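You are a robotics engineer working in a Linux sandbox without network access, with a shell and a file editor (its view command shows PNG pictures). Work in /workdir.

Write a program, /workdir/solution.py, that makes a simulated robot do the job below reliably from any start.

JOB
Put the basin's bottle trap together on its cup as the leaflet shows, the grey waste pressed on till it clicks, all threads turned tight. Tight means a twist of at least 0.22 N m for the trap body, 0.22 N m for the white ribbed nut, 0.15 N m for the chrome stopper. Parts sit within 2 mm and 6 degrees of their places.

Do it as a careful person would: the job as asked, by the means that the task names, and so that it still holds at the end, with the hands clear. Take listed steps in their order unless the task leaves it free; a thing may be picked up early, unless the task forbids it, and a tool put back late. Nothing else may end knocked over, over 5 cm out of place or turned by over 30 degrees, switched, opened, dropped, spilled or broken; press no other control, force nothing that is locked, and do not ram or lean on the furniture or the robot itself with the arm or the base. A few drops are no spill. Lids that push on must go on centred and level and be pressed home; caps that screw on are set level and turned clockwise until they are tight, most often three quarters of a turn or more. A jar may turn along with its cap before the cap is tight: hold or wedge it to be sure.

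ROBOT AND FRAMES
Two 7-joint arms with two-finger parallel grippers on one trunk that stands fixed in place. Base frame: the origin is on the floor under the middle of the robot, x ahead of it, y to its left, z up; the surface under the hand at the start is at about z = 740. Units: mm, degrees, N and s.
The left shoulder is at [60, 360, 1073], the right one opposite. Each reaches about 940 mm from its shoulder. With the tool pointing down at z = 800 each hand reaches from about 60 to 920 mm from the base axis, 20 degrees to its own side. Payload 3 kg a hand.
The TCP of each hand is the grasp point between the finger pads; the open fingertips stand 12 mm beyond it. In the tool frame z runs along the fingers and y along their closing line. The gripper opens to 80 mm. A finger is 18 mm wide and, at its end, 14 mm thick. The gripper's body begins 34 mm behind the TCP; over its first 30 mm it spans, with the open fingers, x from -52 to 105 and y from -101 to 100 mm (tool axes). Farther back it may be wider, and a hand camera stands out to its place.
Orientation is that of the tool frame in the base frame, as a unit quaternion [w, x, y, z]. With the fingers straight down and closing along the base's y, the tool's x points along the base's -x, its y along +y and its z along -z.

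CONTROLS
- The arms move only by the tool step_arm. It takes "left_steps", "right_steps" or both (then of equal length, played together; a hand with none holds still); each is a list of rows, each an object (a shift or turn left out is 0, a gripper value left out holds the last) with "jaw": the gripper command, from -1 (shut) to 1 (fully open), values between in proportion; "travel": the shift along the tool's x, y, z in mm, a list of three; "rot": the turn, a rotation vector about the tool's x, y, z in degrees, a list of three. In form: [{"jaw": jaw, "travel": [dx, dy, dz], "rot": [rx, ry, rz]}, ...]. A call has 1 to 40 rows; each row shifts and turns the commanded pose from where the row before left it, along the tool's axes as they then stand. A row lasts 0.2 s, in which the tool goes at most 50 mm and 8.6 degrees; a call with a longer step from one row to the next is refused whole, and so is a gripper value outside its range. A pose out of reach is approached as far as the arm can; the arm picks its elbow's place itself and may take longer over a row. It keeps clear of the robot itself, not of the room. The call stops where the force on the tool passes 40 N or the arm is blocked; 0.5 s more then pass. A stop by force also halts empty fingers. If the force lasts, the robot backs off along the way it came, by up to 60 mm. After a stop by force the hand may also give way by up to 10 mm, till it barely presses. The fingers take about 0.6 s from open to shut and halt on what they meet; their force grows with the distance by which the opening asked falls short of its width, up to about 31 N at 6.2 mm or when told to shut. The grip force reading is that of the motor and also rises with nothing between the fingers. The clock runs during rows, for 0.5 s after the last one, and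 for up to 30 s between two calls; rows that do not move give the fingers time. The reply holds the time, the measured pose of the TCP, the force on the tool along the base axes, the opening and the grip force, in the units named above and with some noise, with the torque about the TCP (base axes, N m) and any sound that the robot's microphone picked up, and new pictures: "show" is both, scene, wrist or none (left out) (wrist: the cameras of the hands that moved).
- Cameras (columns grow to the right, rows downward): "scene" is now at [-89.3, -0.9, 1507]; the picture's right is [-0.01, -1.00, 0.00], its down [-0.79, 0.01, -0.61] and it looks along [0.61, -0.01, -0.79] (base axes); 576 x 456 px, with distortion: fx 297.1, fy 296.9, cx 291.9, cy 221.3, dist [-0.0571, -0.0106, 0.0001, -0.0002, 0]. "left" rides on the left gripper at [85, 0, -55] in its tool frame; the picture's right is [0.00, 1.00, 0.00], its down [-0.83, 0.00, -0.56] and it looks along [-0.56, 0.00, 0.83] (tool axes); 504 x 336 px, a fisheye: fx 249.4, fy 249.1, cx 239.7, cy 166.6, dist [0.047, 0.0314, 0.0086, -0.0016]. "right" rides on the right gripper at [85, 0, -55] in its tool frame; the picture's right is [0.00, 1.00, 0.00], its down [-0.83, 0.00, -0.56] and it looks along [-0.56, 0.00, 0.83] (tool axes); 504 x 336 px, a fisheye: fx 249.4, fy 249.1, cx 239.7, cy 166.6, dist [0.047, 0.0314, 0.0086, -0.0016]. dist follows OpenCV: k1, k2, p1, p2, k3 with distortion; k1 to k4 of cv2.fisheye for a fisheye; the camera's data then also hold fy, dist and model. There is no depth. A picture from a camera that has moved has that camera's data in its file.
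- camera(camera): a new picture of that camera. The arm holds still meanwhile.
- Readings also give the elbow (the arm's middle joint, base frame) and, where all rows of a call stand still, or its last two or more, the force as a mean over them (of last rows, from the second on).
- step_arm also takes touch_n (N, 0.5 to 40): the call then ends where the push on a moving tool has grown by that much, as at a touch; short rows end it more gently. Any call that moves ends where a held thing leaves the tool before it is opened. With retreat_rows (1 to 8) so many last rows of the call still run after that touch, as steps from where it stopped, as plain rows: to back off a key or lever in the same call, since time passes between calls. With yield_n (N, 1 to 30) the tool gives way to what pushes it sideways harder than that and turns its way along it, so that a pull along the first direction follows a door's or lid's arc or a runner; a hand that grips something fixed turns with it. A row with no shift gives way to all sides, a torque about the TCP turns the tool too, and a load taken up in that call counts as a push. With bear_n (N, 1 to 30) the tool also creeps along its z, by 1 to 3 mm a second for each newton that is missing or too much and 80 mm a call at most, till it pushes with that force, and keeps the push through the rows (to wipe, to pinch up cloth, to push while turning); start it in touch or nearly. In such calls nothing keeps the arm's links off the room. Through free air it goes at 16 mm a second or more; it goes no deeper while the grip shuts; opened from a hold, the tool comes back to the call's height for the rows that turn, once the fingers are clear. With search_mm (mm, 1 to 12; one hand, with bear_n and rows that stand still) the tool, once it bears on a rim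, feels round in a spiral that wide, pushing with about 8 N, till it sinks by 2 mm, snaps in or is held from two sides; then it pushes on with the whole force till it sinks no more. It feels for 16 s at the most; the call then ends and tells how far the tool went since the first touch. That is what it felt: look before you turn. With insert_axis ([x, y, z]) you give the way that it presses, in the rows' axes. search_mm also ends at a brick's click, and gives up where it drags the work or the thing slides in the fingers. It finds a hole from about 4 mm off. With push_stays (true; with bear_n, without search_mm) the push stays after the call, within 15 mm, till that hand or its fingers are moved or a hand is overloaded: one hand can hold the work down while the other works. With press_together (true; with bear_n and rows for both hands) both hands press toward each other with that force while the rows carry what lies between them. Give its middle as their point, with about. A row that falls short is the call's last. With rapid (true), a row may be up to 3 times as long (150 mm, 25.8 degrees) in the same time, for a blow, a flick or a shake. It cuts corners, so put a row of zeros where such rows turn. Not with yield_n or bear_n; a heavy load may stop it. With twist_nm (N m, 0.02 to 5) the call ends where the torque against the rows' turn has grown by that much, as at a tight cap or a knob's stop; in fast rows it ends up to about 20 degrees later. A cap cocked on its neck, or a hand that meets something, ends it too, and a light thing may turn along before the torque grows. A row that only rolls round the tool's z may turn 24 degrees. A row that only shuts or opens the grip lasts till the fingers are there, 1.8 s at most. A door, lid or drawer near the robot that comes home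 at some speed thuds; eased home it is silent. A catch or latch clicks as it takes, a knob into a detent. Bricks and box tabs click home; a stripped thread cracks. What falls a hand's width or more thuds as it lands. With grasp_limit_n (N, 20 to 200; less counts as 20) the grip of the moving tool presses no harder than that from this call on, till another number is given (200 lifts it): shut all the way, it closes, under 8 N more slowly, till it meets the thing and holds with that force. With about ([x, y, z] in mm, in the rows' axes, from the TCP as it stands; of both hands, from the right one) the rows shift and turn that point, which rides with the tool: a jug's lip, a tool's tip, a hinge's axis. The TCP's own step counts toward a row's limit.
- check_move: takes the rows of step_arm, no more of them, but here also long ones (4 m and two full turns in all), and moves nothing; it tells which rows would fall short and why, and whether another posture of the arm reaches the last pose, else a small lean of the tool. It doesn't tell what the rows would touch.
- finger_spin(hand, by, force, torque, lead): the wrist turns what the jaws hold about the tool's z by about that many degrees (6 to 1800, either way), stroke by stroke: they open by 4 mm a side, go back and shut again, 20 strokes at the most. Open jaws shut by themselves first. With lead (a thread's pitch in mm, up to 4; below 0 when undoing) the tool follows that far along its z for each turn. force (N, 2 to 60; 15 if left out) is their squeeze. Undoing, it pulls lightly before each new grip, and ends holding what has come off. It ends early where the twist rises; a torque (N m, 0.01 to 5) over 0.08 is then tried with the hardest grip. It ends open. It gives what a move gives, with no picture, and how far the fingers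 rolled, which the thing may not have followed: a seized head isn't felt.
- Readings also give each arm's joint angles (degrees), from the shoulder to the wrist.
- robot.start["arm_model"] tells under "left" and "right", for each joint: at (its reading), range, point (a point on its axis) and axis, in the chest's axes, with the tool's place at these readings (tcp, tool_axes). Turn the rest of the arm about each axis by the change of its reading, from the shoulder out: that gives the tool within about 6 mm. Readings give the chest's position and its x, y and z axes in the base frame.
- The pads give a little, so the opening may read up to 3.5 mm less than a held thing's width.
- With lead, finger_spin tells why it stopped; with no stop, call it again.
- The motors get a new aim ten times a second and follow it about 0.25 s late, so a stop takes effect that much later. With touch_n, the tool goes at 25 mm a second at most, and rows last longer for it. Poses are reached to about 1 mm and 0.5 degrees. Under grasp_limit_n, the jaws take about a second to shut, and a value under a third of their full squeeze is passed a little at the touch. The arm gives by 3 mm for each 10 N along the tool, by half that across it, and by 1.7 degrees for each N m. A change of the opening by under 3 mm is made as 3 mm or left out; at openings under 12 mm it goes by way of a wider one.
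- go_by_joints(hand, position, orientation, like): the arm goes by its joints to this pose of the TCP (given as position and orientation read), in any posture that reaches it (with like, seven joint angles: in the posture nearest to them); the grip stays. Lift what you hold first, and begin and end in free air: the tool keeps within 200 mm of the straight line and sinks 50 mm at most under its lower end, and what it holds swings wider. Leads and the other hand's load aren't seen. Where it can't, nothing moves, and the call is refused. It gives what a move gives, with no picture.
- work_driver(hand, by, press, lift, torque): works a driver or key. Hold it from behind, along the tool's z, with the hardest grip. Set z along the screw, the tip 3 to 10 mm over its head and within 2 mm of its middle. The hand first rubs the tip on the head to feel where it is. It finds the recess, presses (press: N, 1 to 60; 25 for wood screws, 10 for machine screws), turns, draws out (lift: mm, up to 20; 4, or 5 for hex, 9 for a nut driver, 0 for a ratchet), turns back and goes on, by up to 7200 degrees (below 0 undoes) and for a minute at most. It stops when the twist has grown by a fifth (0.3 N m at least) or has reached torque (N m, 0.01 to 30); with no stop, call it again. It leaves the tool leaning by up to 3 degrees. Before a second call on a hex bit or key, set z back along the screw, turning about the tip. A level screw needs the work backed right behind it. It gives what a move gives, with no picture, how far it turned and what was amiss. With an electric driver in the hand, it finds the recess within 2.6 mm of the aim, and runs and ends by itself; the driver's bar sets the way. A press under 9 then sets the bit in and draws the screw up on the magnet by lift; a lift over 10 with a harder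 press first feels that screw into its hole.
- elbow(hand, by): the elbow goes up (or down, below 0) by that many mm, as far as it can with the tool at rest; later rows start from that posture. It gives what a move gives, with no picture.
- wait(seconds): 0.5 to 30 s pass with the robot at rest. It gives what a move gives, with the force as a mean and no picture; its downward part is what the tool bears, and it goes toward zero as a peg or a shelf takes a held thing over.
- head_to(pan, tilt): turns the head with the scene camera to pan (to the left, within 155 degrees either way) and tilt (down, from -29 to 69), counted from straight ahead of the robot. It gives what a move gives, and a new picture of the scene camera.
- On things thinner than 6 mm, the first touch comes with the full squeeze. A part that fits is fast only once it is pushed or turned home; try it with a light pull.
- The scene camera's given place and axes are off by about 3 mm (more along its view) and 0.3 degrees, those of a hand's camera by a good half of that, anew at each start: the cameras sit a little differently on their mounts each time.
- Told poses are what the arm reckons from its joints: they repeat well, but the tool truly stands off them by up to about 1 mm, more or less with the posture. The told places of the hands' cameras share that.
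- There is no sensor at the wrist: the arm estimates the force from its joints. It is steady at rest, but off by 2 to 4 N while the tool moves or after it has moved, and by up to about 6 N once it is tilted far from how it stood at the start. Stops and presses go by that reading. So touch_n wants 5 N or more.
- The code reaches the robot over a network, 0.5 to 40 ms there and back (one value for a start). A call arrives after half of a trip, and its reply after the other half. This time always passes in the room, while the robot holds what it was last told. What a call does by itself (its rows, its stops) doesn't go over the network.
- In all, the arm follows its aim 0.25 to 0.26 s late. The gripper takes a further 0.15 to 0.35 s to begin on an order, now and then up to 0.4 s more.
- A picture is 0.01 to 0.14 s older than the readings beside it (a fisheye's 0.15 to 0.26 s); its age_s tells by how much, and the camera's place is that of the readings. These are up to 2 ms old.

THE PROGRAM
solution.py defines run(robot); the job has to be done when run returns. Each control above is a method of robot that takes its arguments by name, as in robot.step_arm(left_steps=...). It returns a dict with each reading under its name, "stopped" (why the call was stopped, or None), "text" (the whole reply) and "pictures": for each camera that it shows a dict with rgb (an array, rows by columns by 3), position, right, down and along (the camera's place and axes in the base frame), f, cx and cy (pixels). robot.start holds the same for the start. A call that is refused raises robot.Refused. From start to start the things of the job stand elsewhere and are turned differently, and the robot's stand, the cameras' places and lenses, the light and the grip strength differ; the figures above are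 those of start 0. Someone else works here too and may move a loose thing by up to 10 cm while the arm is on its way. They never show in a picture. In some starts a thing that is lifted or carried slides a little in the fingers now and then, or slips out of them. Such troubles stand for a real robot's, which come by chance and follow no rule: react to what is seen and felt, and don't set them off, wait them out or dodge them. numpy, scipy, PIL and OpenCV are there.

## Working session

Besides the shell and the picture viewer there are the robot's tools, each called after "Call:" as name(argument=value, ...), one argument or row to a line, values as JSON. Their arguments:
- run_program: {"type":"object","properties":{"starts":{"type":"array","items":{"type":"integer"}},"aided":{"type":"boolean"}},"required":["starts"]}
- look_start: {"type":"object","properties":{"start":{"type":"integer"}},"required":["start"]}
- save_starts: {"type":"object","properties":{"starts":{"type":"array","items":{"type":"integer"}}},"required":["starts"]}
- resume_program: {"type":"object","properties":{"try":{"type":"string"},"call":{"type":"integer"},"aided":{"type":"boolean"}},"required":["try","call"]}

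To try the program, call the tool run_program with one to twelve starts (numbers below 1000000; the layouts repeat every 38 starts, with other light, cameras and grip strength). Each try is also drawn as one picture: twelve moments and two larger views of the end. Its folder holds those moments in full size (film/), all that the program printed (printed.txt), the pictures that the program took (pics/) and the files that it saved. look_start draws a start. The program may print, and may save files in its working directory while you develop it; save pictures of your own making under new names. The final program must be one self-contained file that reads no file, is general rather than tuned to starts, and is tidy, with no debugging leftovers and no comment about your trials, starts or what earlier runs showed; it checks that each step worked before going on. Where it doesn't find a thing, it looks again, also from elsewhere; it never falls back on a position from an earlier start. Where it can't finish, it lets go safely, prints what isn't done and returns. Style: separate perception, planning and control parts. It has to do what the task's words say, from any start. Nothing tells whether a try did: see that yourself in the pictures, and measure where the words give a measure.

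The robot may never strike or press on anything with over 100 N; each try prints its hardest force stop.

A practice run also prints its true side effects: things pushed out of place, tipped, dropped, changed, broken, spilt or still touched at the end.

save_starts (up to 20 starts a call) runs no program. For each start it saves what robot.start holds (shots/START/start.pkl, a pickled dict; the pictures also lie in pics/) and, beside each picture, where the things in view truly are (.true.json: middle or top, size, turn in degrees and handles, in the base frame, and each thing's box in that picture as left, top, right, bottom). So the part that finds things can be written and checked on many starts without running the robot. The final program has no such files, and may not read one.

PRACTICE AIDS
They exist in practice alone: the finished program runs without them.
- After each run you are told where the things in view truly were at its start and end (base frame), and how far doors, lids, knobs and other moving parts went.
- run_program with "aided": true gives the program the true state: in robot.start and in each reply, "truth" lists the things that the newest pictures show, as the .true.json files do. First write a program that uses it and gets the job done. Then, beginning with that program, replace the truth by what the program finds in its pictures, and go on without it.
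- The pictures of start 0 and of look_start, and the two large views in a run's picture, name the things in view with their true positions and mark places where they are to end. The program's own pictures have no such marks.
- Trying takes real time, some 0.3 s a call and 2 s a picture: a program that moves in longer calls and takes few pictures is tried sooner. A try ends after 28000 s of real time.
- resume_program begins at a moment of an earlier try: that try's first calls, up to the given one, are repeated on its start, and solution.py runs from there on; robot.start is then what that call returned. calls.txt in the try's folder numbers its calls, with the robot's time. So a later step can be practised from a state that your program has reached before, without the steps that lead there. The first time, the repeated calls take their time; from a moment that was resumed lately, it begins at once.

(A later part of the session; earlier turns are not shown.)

Call:
run_program(
  starts=[0,7,12,18,19,31,9,4],
  aided=true,
)

```text
start 0: the program ran to its end; ended at 91 s after 42 calls; force stops 0; side effects: none; picture: runs/047_start0/film.png
truly, at the start (base frame, mm): trap cup middle [539.0, -2.0, 776.0], turned -110.0 degrees; red seal middle [440.0, 163.0, 760.0], turned -84.0 degrees; chrome pipe middle [354.0, 48.0, 786.0], turned 3.0 degrees; blue washer middle [464.0, -305.0, 754.0], turned 38.0 degrees; black gasket middle [619.0, -231.0, 761.0], turned -84.0 degrees; chrome strainer middle [579.0, 98.0, 756.0], turned 99.0 degrees; trap body middle [421.0, 367.0, 767.0], turned 9.0 degrees; white ribbed nut middle [466.0, 247.0, 761.0], turned -176.0 degrees; grey waste middle [638.0, -52.0, 775.0], turned -110.0 degrees; chrome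 stopper middle [529.0, -144.0, 762.0], turned 76.0 degrees; trap leaflet middle [854.0, -34.0, 873.0], turned -85.0 degrees; trap parts board middle [524.0, 21.0, 749.0], turned -84.0 degrees
truly, at the end (base frame, mm): trap cup middle [436.0, -10.0, 776.0], turned -8.0 degrees; red seal middle [440.0, 163.0, 760.0], turned -84.0 degrees; chrome pipe middle [354.0, 48.0, 786.0], turned 3.0 degrees; blue washer middle [464.0, -305.0, 754.0], turned 38.0 degrees; black gasket middle [619.0, -231.0, 761.0], turned -84.0 degrees; chrome strainer middle [579.0, 98.0, 756.0], turned 99.0 degrees; trap body middle [421.0, 367.0, 767.0], turned 9.0 degrees; white ribbed nut middle [466.0, 247.0, 761.0], turned -176.0 degrees; grey waste middle [638.0, -52.0, 775.0], turned -110.0 degrees; chrome stopper middle [529.0, -144.0, 762.0], turned 76.0 degrees; trap parts board middle [524.0, 21.0, 749.0], turned -84.0 degrees; trap leaflet middle [854.0, -34.0, 873.0], turned -85.0 degrees
it_part(name, attempt > 0)
           ~~~~~~~~~~~~~^^^^^^^^^^^^^^^^^^^
  File "solution.py", line 2155, in _fit_part
    return _fit_part0(self,name,*a,**k)
  File "solution.py", line 2032, in fit_part
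    self.lookout.locate_trap(name)
    ~~~~~~~~~~~~~~~~~~~~~~~~^^^^^^
  File "solution.py", line 1710, in locate_trap
    score, pose = find_trap(views, shapes, trap.pose, radius)
                  ~~~~~~~~~^^^^^^^^^^^^^^^^^^^^^^^^^^^^^^^^^^
  File "solution.py", line 2142, in g
    r=f(*a,**k); note(name,show(r,*a)); return r
                           ~~~~^^^^^^
  File "solution.py", line 2146, in <lambda>
    _wrap('find_trap',lambda r,v,t,*_:f"{r[0]:.2f} at{r[1][:2,3].round(1)} d{(r[1]-t.pose)[:2,3].round(1)} yaw {heading_of(r[1][:3,0]):.0f}")
                                                                                   ^^^^^^
AttributeError: 'list' object has no attribute 'pose'

calls 42 pictures 14 cpu 26

start 7: the program ran to its end; ended at 99 s after 43 calls; force stops 0; side effects: none; picture: runs/047_start7/film.png
truly, at the start (base frame, mm): trap cup middle [659.0, -43.0, 776.0], turned 99.0 degrees; red seal middle [604.0, 65.0, 760.0], turned -91.0 degrees; chrome pipe middle [632.0, -239.0, 796.0], turned -38.0 degrees; blue washer middle [730.0, -45.0, 754.0], turned 66.0 degrees; black gasket middle [736.0, -347.0, 761.0], turned -91.0 degrees; chrome strainer middle [827.0, -280.0, 747.0], turned 143.0 degrees; trap body middle [641.0, 236.0, 774.0], turned -29.0 degrees; white ribbed nut middle [526.0, 75.0, 759.0], turned -91.0 degrees; grey waste middle [558.0, -378.0, 775.0], turned -87.0 degrees; chrome stopper middle [570.0, -200.0, 762.0], turned 30.0 degrees
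truly, at the end (base frame, mm): trap cup middle [581.0, -66.0, 776.0], turned 11.0 degrees; red seal middle [604.0, 65.0, 760.0], turned -91.0 degrees; chrome pipe middle [632.0, -239.0, 796.0], turned -38.0 degrees; blue washer middle [730.0, -45.0, 754.0], turned 66.0 degrees; black gasket middle [736.0, -347.0, 761.0], turned -91.0 degrees; chrome strainer middle [827.0, -280.0, 747.0], turned 143.0 degrees; trap body middle [641.0, 236.0, 774.0], turned -29.0 degrees; white ribbed nut middle [526.0, 75.0, 759.0], turned -91.0 degrees; grey waste middle [558.0, -378.0, 775.0], turned -87.0 degrees; chrome stopper middle [570.0, -200.0, 762.0], turned 30.0 degrees; trap parts board middle [671.0, -86.0, 749.0], turned -91.0 degrees
it_part(name, attempt > 0)
           ~~~~~~~~~~~~~^^^^^^^^^^^^^^^^^^^
  File "solution.py", line 2155, in _fit_part
    return _fit_part0(self,name,*a,**k)
  File "solution.py", line 2032, in fit_part
    self.lookout.locate_trap(name)
    ~~~~~~~~~~~~~~~~~~~~~~~~^^^^^^
  File "solution.py", line 1710, in locate_trap
    score, pose = find_trap(views, shapes, trap.pose, radius)
                  ~~~~~~~~~^^^^^^^^^^^^^^^^^^^^^^^^^^^^^^^^^^
  File "solution.py", line 2142, in g
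    r=f(*a,**k); note(name,show(r,*a)); return r
                           ~~~~^^^^^^
  File "solution.py", line 2146, in <lambda>
    _wrap('find_trap',lambda r,v,t,*_:f"{r[0]:.2f} at{r[1][:2,3].round(1)} d{(r[1]-t.pose)[:2,3].round(1)} yaw {heading_of(r[1][:3,0]):.0f}")
                                                                                   ^^^^^^
AttributeError: 'list' object has no attribute 'pose'

calls 43 pictures 14 cpu 26

start 12: the program ran to its end; ended at 89 s after 42 calls; force stops 0; side effects: none; picture: runs/047_start12/film.png
truly, at the start (base frame, mm): trap cup middle [550.0, 117.0, 776.0], turned 42.0 degrees; red seal middle [456.0, 295.0, 760.0], turned -80.0 degrees; chrome pipe middle [551.0, -168.0, 796.0], turned -117.0 degrees; blue washer middle [436.0, 55.0, 754.0], turned 78.0 degrees; black gasket middle [663.0, -86.0, 761.0], turned -80.0 degrees; chrome strainer middle [650.0, 21.0, 756.0], turned -27.0 degrees; trap body middle [561.0, 499.0, 771.0], turned 48.0 degrees; white ribbed nut middle [597.0, 270.0, 761.0], turned -179.0 degrees; grey waste middle [470.0, -92.0, 775.0], turned -112.0 degrees; chrome stopper middle [424.0, 172.0, 762.0], turned -132.0 degrees; trap parts board middle [550.0, 159.0, 749.0], turned -80.0 degrees; trap leaflet middle [887.0, 166.0, 873.0], turned -67.0 degrees
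truly, at the end (base frame, mm): trap cup middle [543.0, 136.0, 776.0], turned 35.0 degrees; red seal middle [456.0, 295.0, 760.0], turned -80.0 degrees; chrome pipe middle [551.0, -168.0, 796.0], turned -117.0 degrees; blue washer middle [436.0, 55.0, 754.0], turned 78.0 degrees; black gasket middle [663.0, -86.0, 761.0], turned -80.0 degrees; chrome strainer middle [650.0, 21.0, 756.0], turned -27.0 degrees; trap body middle [561.0, 499.0, 771.0], turned 48.0 degrees; white ribbed nut middle [597.0, 270.0, 761.0], turned -179.0 degrees; grey waste middle [470.0, -92.0, 775.0], turned -112.0 degrees; chrome stopper middle [424.0, 172.0, 762.0], turned -132.0 degrees; trap parts board middle [550.0, 159.0, 749.0], turned -80.0 degrees; trap leaflet middle [887.0, 166.0, 873.0], turned -67.0 degrees
it_part(name, attempt > 0)
           ~~~~~~~~~~~~~^^^^^^^^^^^^^^^^^^^
  File "solution.py", line 2155, in _fit_part
    return _fit_part0(self,name,*a,**k)
  File "solution.py", line 2032, in fit_part
    self.lookout.locate_trap(name)
    ~~~~~~~~~~~~~~~~~~~~~~~~^^^^^^
  File "solution.py", line 1710, in locate_trap
    score, pose = find_trap(views, shapes, trap.pose, radius)
                  ~~~~~~~~~^^^^^^^^^^^^^^^^^^^^^^^^^^^^^^^^^^
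  File "solution.py", line 2142, in g
    r=f(*a,**k); note(name,show(r,*a)); return r
                           ~~~~^^^^^^
  File "solution.py", line 2146, in <lambda>
    _wrap('find_trap',lambda r,v,t,*_:f"{r[0]:.2f} at{r[1][:2,3].round(1)} d{(r[1]-t.pose)[:2,3].round(1)} yaw {heading_of(r[1][:3,0]):.0f}")
                                                                                   ^^^^^^
AttributeError: 'list' object has no attribute 'pose'

calls 42 pictures 14 cpu 26

start 18: the program ran to its end; ended at 96 s after 42 calls; force stops 0; side effects: none; picture: runs/047_start18/film.png
truly, at the start (base frame, mm): trap cup middle [630.0, 103.0, 776.0], turned -154.0 degrees; red seal middle [537.0, 177.0, 760.0], turned -90.0 degrees; chrome pipe middle [731.0, -165.0, 796.0], turned 159.0 degrees; blue washer middle [686.0, -68.0, 754.0], turned 12.0 degrees; black gasket middle [677.0, -233.0, 761.0], turned -90.0 degrees; chrome strainer middle [627.0, 191.0, 756.0], turned 51.0 degrees; trap body middle [527.0, 348.0, 774.0], turned 152.0 degrees; white ribbed nut middle [487.0, 49.0, 761.0], turned -69.0 degrees; grey waste middle [524.0, -203.0, 775.0], turned 89.0 degrees; chrome stopper middle [729.0, 274.0, 762.0], turned -37.0 degrees; trap parts board middle [607.0, 27.0, 749.0], turned -90.0 degrees
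truly, at the end (base frame, mm): trap cup middle [679.0, 68.0, 776.0], turned -54.0 degrees; red seal middle [537.0, 177.0, 760.0], turned -90.0 degrees; chrome pipe middle [731.0, -165.0, 796.0], turned 159.0 degrees; blue washer middle [686.0, -68.0, 754.0], turned 12.0 degrees; black gasket middle [677.0, -233.0, 761.0], turned -90.0 degrees; chrome strainer middle [627.0, 191.0, 756.0], turned 51.0 degrees; trap body middle [527.0, 348.0, 774.0], turned 152.0 degrees; white ribbed nut middle [487.0, 49.0, 761.0], turned -69.0 degrees; grey waste middle [524.0, -203.0, 775.0], turned 89.0 degrees; chrome stopper middle [729.0, 274.0, 762.0], turned -37.0 degrees; trap parts board middle [607.0, 27.0, 749.0], turned -90.0 degrees; trap leaflet middle [906.0, -20.0, 873.0], turned -93.0 degrees
it_part(name, attempt > 0)
           ~~~~~~~~~~~~~^^^^^^^^^^^^^^^^^^^
  File "solution.py", line 2155, in _fit_part
    return _fit_part0(self,name,*a,**k)
  File "solution.py", line 2032, in fit_part
    self.lookout.locate_trap(name)
    ~~~~~~~~~~~~~~~~~~~~~~~~^^^^^^
  File "solution.py", line 1710, in locate_trap
    score, pose = find_trap(views, shapes, trap.pose, radius)
                  ~~~~~~~~~^^^^^^^^^^^^^^^^^^^^^^^^^^^^^^^^^^
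  File "solution.py", line 2142, in g
    r=f(*a,**k); note(name,show(r,*a)); return r
                           ~~~~^^^^^^
  File "solution.py", line 2146, in <lambda>
    _wrap('find_trap',lambda r,v,t,*_:f"{r[0]:.2f} at{r[1][:2,3].round(1)} d{(r[1]-t.pose)[:2,3].round(1)} yaw {heading_of(r[1][:3,0]):.0f}")
                                                                                   ^^^^^^
AttributeError: 'list' object has no attribute 'pose'

calls 42 pictures 14 cpu 26

start 19: the program ran to its end; ended at 84 s after 40 calls; force stops 0; side effects: none; picture: runs/047_start19/film.png
truly, at the start (base frame, mm): trap cup middle [507.0, -123.0, 776.0], turned -65.0 degrees; red seal middle [500.0, 5.0, 760.0], turned -101.0 degrees; chrome pipe middle [428.0, -410.0, 796.0], turned -110.0 degrees; blue washer middle [389.0, -465.0, 754.0], turned 130.0 degrees; black gasket middle [560.0, -424.0, 761.0], turned -101.0 degrees; chrome strainer middle [618.0, 51.0, 756.0], turned 163.0 degrees; trap body middle [678.0, -208.0, 771.0], turned -69.0 degrees; white ribbed nut middle [418.0, 48.0, 757.0], turned -51.0 degrees; grey waste middle [501.0, -294.0, 775.0], turned 167.0 degrees; chrome stopper middle [421.0, -169.0, 762.0], turned -117.0 degrees; trap parts board middle [541.0, -156.0, 749.0], turned -101.0 degrees; trap leaflet middle [906.0, -260.0, 873.0], turned -119.0 degrees
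truly, at the end (base frame, mm): trap cup middle [556.0, -120.0, 776.0], turned -48.0 degrees; red seal middle [500.0, 5.0, 760.0], turned -101.0 degrees; chrome pipe middle [428.0, -410.0, 796.0], turned -110.0 degrees; blue washer middle [389.0, -465.0, 754.0], turned 130.0 degrees; black gasket middle [560.0, -424.0, 761.0], turned -101.0 degrees; chrome strainer middle [618.0, 51.0, 756.0], turned 163.0 degrees; trap body middle [678.0, -208.0, 771.0], turned -69.0 degrees; white ribbed nut middle [418.0, 48.0, 757.0], turned -51.0 degrees; grey waste middle [501.0, -294.0, 775.0], turned 167.0 degrees; chrome stopper middle [421.0, -169.0, 762.0], turned -117.0 degrees; trap parts board middle [541.0, -156.0, 749.0], turned -101.0 degrees; trap leaflet middle [906.0, -260.0, 873.0], turned -119.0 degrees
it_part(name, attempt > 0)
           ~~~~~~~~~~~~~^^^^^^^^^^^^^^^^^^^
  File "solution.py", line 2155, in _fit_part
    return _fit_part0(self,name,*a,**k)
  File "solution.py", line 2032, in fit_part
    self.lookout.locate_trap(name)
    ~~~~~~~~~~~~~~~~~~~~~~~~^^^^^^
  File "solution.py", line 1710, in locate_trap
    score, pose = find_trap(views, shapes, trap.pose, radius)
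                  ~~~~~~~~~^^^^^^^^^^^^^^^^^^^^^^^^^^^^^^^^^^
  File "solution.py", line 2142, in g
    r=f(*a,**k); note(name,show(r,*a)); return r
                           ~~~~^^^^^^
  File "solution.py", line 2146, in <lambda>
    _wrap('find_trap',lambda r,v,t,*_:f"{r[0]:.2f} at{r[1][:2,3].round(1)} d{(r[1]-t.pose)[:2,3].round(1)} yaw {heading_of(r[1][:3,0]):.0f}")
                                                                                   ^^^^^^
AttributeError: 'list' object has no attribute 'pose'

calls 40 pictures 14 cpu 26

start 31: the program ran to its end; ended at 91 s after 42 calls; force stops 0; side effects: none; picture: runs/047_start31/film.png
truly, at the start (base frame, mm): trap cup middle [618.0, 28.0, 776.0], turned 138.0 degrees; red seal middle [553.0, 143.0, 760.0], turned -87.0 degrees; chrome pipe middle [771.0, -111.0, 796.0], turned 73.0 degrees; blue washer middle [474.0, 15.0, 750.0], turned -123.0 degrees; black gasket middle [715.0, -259.0, 761.0], turned -87.0 degrees; chrome strainer middle [622.0, -153.0, 756.0], turned 101.0 degrees; trap body middle [647.0, 325.0, 774.0], turned -43.0 degrees; white ribbed nut middle [752.0, 97.0, 761.0], turned 0.0 degrees; grey waste middle [584.0, -305.0, 775.0], turned -167.0 degrees; chrome stopper middle [638.0, 124.0, 762.0], turned -160.0 degrees; trap parts board middle [631.0, -3.0, 749.0], turned -87.0 degrees
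truly, at the end (base frame, mm): trap cup middle [641.0, -22.0, 776.0], turned 131.0 degrees; red seal middle [553.0, 143.0, 760.0], turned -87.0 degrees; chrome pipe middle [771.0, -111.0, 796.0], turned 73.0 degrees; blue washer middle [474.0, 15.0, 750.0], turned -123.0 degrees; black gasket middle [715.0, -259.0, 761.0], turned -87.0 degrees; chrome strainer middle [622.0, -153.0, 756.0], turned 101.0 degrees; trap body middle [647.0, 325.0, 774.0], turned -43.0 degrees; white ribbed nut middle [752.0, 97.0, 761.0], turned 0.0 degrees; grey waste middle [584.0, -305.0, 775.0], turned -167.0 degrees; chrome stopper middle [638.0, 124.0, 762.0], turned -160.0 degrees; trap parts board middle [631.0, -3.0, 749.0], turned -87.0 degrees; trap leaflet middle [962.0, -31.0, 873.0], turned -92.0 degrees
it_part(name, attempt > 0)
           ~~~~~~~~~~~~~^^^^^^^^^^^^^^^^^^^
  File "solution.py", line 2155, in _fit_part
    return _fit_part0(self,name,*a,**k)
  File "solution.py", line 2032, in fit_part
    self.lookout.locate_trap(name)
    ~~~~~~~~~~~~~~~~~~~~~~~~^^^^^^
  File "solution.py", line 1710, in locate_trap
    score, pose = find_trap(views, shapes, trap.pose, radius)
                  ~~~~~~~~~^^^^^^^^^^^^^^^^^^^^^^^^^^^^^^^^^^
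  File "solution.py", line 2142, in g
    r=f(*a,**k); note(name,show(r,*a)); return r
                           ~~~~^^^^^^
  File "solution.py", line 2146, in <lambda>
    _wrap('find_trap',lambda r,v,t,*_:f"{r[0]:.2f} at{r[1][:2,3].round(1)} d{(r[1]-t.pose)[:2,3].round(1)} yaw {heading_of(r[1][:3,0]):.0f}")
                                                                                   ^^^^^^
AttributeError: 'list' object has no attribute 'pose'

calls 42 pictures 14 cpu 26

start 9: the program ran to its end; ended at 92 s after 42 calls; force stops 0; side effects: none; picture: runs/047_start9/film.png
truly, at the start (base frame, mm): trap cup middle [571.0, 76.0, 776.0], turned 141.0 degrees; red seal middle [466.0, 178.0, 760.0], turned -82.0 degrees; chrome pipe middle [726.0, -23.0, 786.0], turned -147.0 degrees; blue washer middle [732.0, -131.0, 751.0], turned 165.0 degrees; black gasket middle [663.0, -208.0, 761.0], turned -82.0 degrees; chrome strainer middle [401.0, 363.0, 751.0], turned -141.0 degrees; trap body middle [609.0, 337.0, 775.0], turned -158.0 degrees; white ribbed nut middle [429.0, 31.0, 761.0], turned -96.0 degrees; grey waste middle [513.0, -258.0, 775.0], turned 5.0 degrees; chrome stopper middle [524.0, 259.0, 762.0], turned -101.0 degrees; trap parts board middle [557.0, 39.0, 749.0], turned -82.0 degrees
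truly, at the end (base frame, mm): trap cup middle [551.0, -1.0, 776.0], turned 141.0 degrees; red seal middle [466.0, 178.0, 760.0], turned -82.0 degrees; chrome pipe middle [726.0, -23.0, 786.0], turned -147.0 degrees; blue washer middle [732.0, -131.0, 751.0], turned 165.0 degrees; black gasket middle [663.0, -208.0, 761.0], turned -82.0 degrees; chrome strainer middle [401.0, 363.0, 751.0], turned -141.0 degrees; trap body middle [609.0, 337.0, 775.0], turned -158.0 degrees; white ribbed nut middle [429.0, 31.0, 761.0], turned -96.0 degrees; grey waste middle [513.0, -258.0, 775.0], turned 5.0 degrees; chrome stopper middle [524.0, 259.0, 762.0], turned -101.0 degrees; trap parts board middle [557.0, 39.0, 749.0], turned -82.0 degrees; trap leaflet middle [909.0, 56.0, 873.0], turned -86.0 degrees
it_part(name, attempt > 0)
           ~~~~~~~~~~~~~^^^^^^^^^^^^^^^^^^^
  File "solution.py", line 2155, in _fit_part
    return _fit_part0(self,name,*a,**k)
  File "solution.py", line 2032, in fit_part
    self.lookout.locate_trap(name)
    ~~~~~~~~~~~~~~~~~~~~~~~~^^^^^^
  File "solution.py", line 1710, in locate_trap
    score, pose = find_trap(views, shapes, trap.pose, radius)
                  ~~~~~~~~~^^^^^^^^^^^^^^^^^^^^^^^^^^^^^^^^^^
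  File "solution.py", line 2142, in g
    r=f(*a,**k); note(name,show(r,*a)); return r
                           ~~~~^^^^^^
  File "solution.py", line 2146, in <lambda>
    _wrap('find_trap',lambda r,v,t,*_:f"{r[0]:.2f} at{r[1][:2,3].round(1)} d{(r[1]-t.pose)[:2,3].round(1)} yaw {heading_of(r[1][:3,0]):.0f}")
                                                                                   ^^^^^^
AttributeError: 'list' object has no attribute 'pose'

calls 42 pictures 14 cpu 25

start 4: the program ran to its end; ended at 123 s after 59 calls; force stops 0; side effects: none; picture: runs/047_start4/film.png
truly, at the start (base frame, mm): trap cup middle [612.0, 92.0, 776.0], turned -123.0 degrees; red seal middle [517.0, 219.0, 760.0], turned -83.0 degrees; chrome pipe middle [778.0, -32.0, 786.0], turned 78.0 degrees; blue washer middle [743.0, 82.0, 754.0], turned -72.0 degrees; black gasket middle [708.0, -170.0, 761.0], turned -83.0 degrees; chrome strainer middle [464.0, 30.0, 753.0], turned -9.0 degrees; trap body middle [581.0, 321.0, 775.0], turned 101.0 degrees; white ribbed nut middle [437.0, 396.0, 757.0], turned 26.0 degrees; grey waste middle [550.0, -187.0, 775.0], turned 150.0 degrees; chrome stopper middle [666.0, -11.0, 762.0], turned -123.0 degrees; trap parts board middle [606.0, 79.0, 749.0], turned -83.0 degrees
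truly, at the end (base frame, mm): trap cup middle [551.0, 112.0, 776.0], turned -137.0 degrees; red seal middle [517.0, 219.0, 760.0], turned -83.0 degrees; chrome pipe middle [778.0, -32.0, 786.0], turned 78.0 degrees; blue washer middle [743.0, 82.0, 754.0], turned -72.0 degrees; black gasket middle [708.0, -170.0, 761.0], turned -83.0 degrees; chrome strainer middle [464.0, 30.0, 753.0], turned -9.0 degrees; trap body middle [581.0, 321.0, 775.0], turned 101.0 degrees; white ribbed nut middle [437.0, 397.0, 757.0], turned 26.0 degrees; grey waste middle [550.0, -187.0, 775.0], turned 150.0 degrees; chrome stopper middle [666.0, -11.0, 762.0], turned -123.0 degrees; trap parts board middle [606.0, 79.0, 749.0], turned -83.0 degrees; trap leaflet middle [925.0, 149.0, 873.0], turned -90.0 degrees
33 While fitting the trap cup: the trap cup slipped out of the fingers.
it_part(name, attempt > 0)
           ~~~~~~~~~~~~~^^^^^^^^^^^^^^^^^^^
  File "solution.py", line 2155, in _fit_part
    return _fit_part0(self,name,*a,**k)
  File "solution.py", line 2032, in fit_part
    self.lookout.locate_trap(name)
    ~~~~~~~~~~~~~~~~~~~~~~~~^^^^^^
  File "solution.py", line 1710, in locate_trap
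    score, pose = find_trap(views, shapes, trap.pose, radius)
                  ~~~~~~~~~^^^^^^^^^^^^^^^^^^^^^^^^^^^^^^^^^^
  File "solution.py", line 2142, in g
    r=f(*a,**k); note(name,show(r,*a)); return r
                           ~~~~^^^^^^
  File "solution.py", line 2146, in <lambda>
    _wrap('find_trap',lambda r,v,t,*_:f"{r[0]:.2f} at{r[1][:2,3].round(1)} d{(r[1]-t.pose)[:2,3].round(1)} yaw {heading_of(r[1][:3,0]):.0f}")
                                                                                   ^^^^^^
AttributeError: 'list' object has no attribute 'pose'

calls 59 pictures 18 cpu 29
```

```bash
cd /workdir && wc -l src/*.py && cat dev/dbg.py
```

```text
   395 src/a_geometry.py
   251 src/b_perception.py
   228 src/b_search.py
    84 src/b_tracking.py
   169 src/c_planning.py
   232 src/c_plans.py
   267 src/d_control.py
   470 src/e_job.py
  2096 total


# ---- development harness ----
import pickle, sys, time, traceback
np.set_printoptions(suppress=True,linewidth=200)
SHORT={'trap cup':'cup','red seal':'seal','trap body':'body','chrome pipe':'pipe','blue washer':'washer','white ribbed nut':'nut','grey waste':'waste','black gasket':'gasket','chrome strainer':'strainer','chrome stopper':'stopper','trap parts board':'board','trap leaflet':'leaflet'}
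DBG=dict(n=0,log=[],views=[],truth={},states={},part=None,fitter=None)
def _chain():
    f=sys._getframe(2); out=[]
    while f and f.f_code.co_name!='run':
        if f.f_code.co_name not in('play','go','work','fit_part','_fit_part','_look','_call','finish_part'): out.append(f.f_code.co_name)
        f=f.f_back
    return '>'.join(out[::-1])
_call0=Rig.call
def _call(self,control,**kw):
    DBG['n']+=1
    r=_call0(self,control,**kw)
    side=kw.get('hand') or ('left' if 'left_steps' in kw else 'right')
    for t in r.get('truth') or []: DBG['truth'][SHORT.get(t['name'],t['name'])]=t
    tr=''
    if r.get('pictures'):
        for n in dict.fromkeys((DBG['part'],'cup')):
            t=DBG['truth'].get(n)
            if t: tr+=f" |{n} {[int(v) for v in t['centre'][:2]]} z{[int(v) for v in t['foot_top_z']]} t{t['tilt']:.0f} y{t['yaw']:.0f}"
    R=self.readings
    DBG['log'].append(f"{DBG['n']} {R['time']:.0f}s {DBG['part']} {_chain()} {side[0]} {R[side+'_position']} F{R[side+'_ft_force']} Tz{R[side+'_ft_torque'][2]} g{R[side+'_finger_gap']}/{R[side+'_grip_force']:.0f} q{R[side+'_joint angles'][6]:.0f}"
        .replace(', ',' ')+(f" STOP {r['stopped'].split(': ',1)[-1][:40]}" if r.get('stopped') else '')+(f" HEARD {r['heard']}" if r.get('heard') else '')+tr)
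    return r
Rig.call=_call
_look0=Hand.look
def _look(self,*a,**k):
    v=_look0(self,*a,**k); pic=dict(self.rig.readings['pictures'][self.side]); pic['rgb']=cv2.imencode('.png',pic['rgb'])[1]
    W=self.rig.world
    DBG['views'].append(dict(n=DBG['n'],part=DBG['part'],tag=_chain(),pic=pic,side=self.side,tool=self.pose,mount=self.mount,gap=self.gap,truth=dict(DBG['truth']),
        things={n:t.pose.copy() for n,t in W.things.items()},load=self.load and self.load.pose.copy(),board=W.board,leaflet=W.leaflet,wall=W.wall))
    return v
Hand.look=_look
_print0=print
def print(*a,**k):
    DBG['log'].append('## '+' '.join(map(str,a)))
    if not str(a[0]).startswith('   '): _print0(DBG['n'],*a,**k)
def note(*a): DBG['log'].append('## '+' '.join(map(str,a)))
def _wrap(name,show):
    f=globals()[name]
    def g(*a,**k):
        r=f(*a,**k); note(name,show(r,*a)); return r
    globals()[name]=g
_wrap('find_load',lambda r,v,n,l,*_:f"d{(r.pose-l.pose)[:3,3].round(1)} at{r.pose[:3,3].round(1)} lean {lean_of(r.pose):.1f} fit {fitness(r.shape,v.tool@r.pose,[v]):.2f}")
_wrap('find_top',lambda r,v,t,*_:f"{r[0]:.2f} at{r[1][:2,3].round(1)} d{(r[1]-t.pose)[:2,3].round(1)}")
_wrap('find_trap',lambda r,v,t,*_:f"{r[0]:.2f} at{r[1][:2,3].round(1)} d{(r[1]-t.pose)[:2,3].round(1)} yaw {heading_of(r[1][:3,0]):.0f}")
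_wrap('study_part',lambda r,*_: r and f"{r[0]:.2f} at{r[1].middle.round(1)} tilt {tilt_of(r[1].pose):.0f}")
_fit_part0=Fitter.fit_part
def _fit_part(self,name,*a,**k):
    DBG['part']=name; DBG['fitter']=self; W=self.world
    DBG['states'][DBG['n']]=dict(part=name,board=W.board,leaflet=W.leaflet,wall=W.wall,rails=[r.pose for r in W.rails],things={n:t.pose.copy() for n,t in W.things.items()},
        done=list(self.done),hands=[(h.mount,h.parked,h.parked_bulk) for h in self.rig.hands],
        start={k:v for k,v in DBG['start'].items() if k in('arm_model','chest position','chest axes')})
    note('BEGIN',name,'cpu %.0f'%time.process_time())
    return _fit_part0(self,name,*a,**k)
Fitter.fit_part=_fit_part
_run0=run
def run(robot):
    DBG['start']=dict(robot.start)
    try:
        if 'STATE' in globals(): _resume(robot)
        _run0(robot)
    except Exception: _print0(traceback.format_exc()[-900:])
    finally:
        open('log.txt','w').write('\n'.join(DBG['log'])+'\n'); pickle.dump(DBG['views'],open('views.pkl','wb')); pickle.dump(DBG['states'],open('states.pkl','wb'))
        _print0('calls',DBG['n'],'pictures',len(DBG['views']),'cpu %.0f'%time.process_time())
def _resume(robot):
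    S=pickle.loads(STATE); DBG['n']=S['n']; DBG['start'].update(S['start']); robot.start.update(S['start'])
    robot.start['pictures']={'left':None,'right':None}; globals()['find_mount']=lambda p:None
    init=Fitter.__init__
    def _init(self,rig):
        init(self,rig); W=self.world
        W.board,W.leaflet,W.wall=S['board'],S['leaflet'],S['wall']; W.rails=[Thing(RAILS,p) for p in S['rails']]
        W.things={n:Thing(SHAPES[n],p) for n,p in S['things'].items()}; self.done=S['done']
        if S['part']!='cup': self.trap.shape=built(S['part'],False)
        for h,(m,p,b) in zip(rig.hands,S['hands']): h.mount,h.parked,h.parked_bulk=m,p,b
    Fitter.__init__=_init; Lookout.read_room=lambda self:None
    skip=list(S['done']); S['done'].clear(); fp=Fitter.fit_part
    Fitter.fit_part=lambda self,name,*a,**k: None if name in skip else fp(self,name,*a,**k)
```

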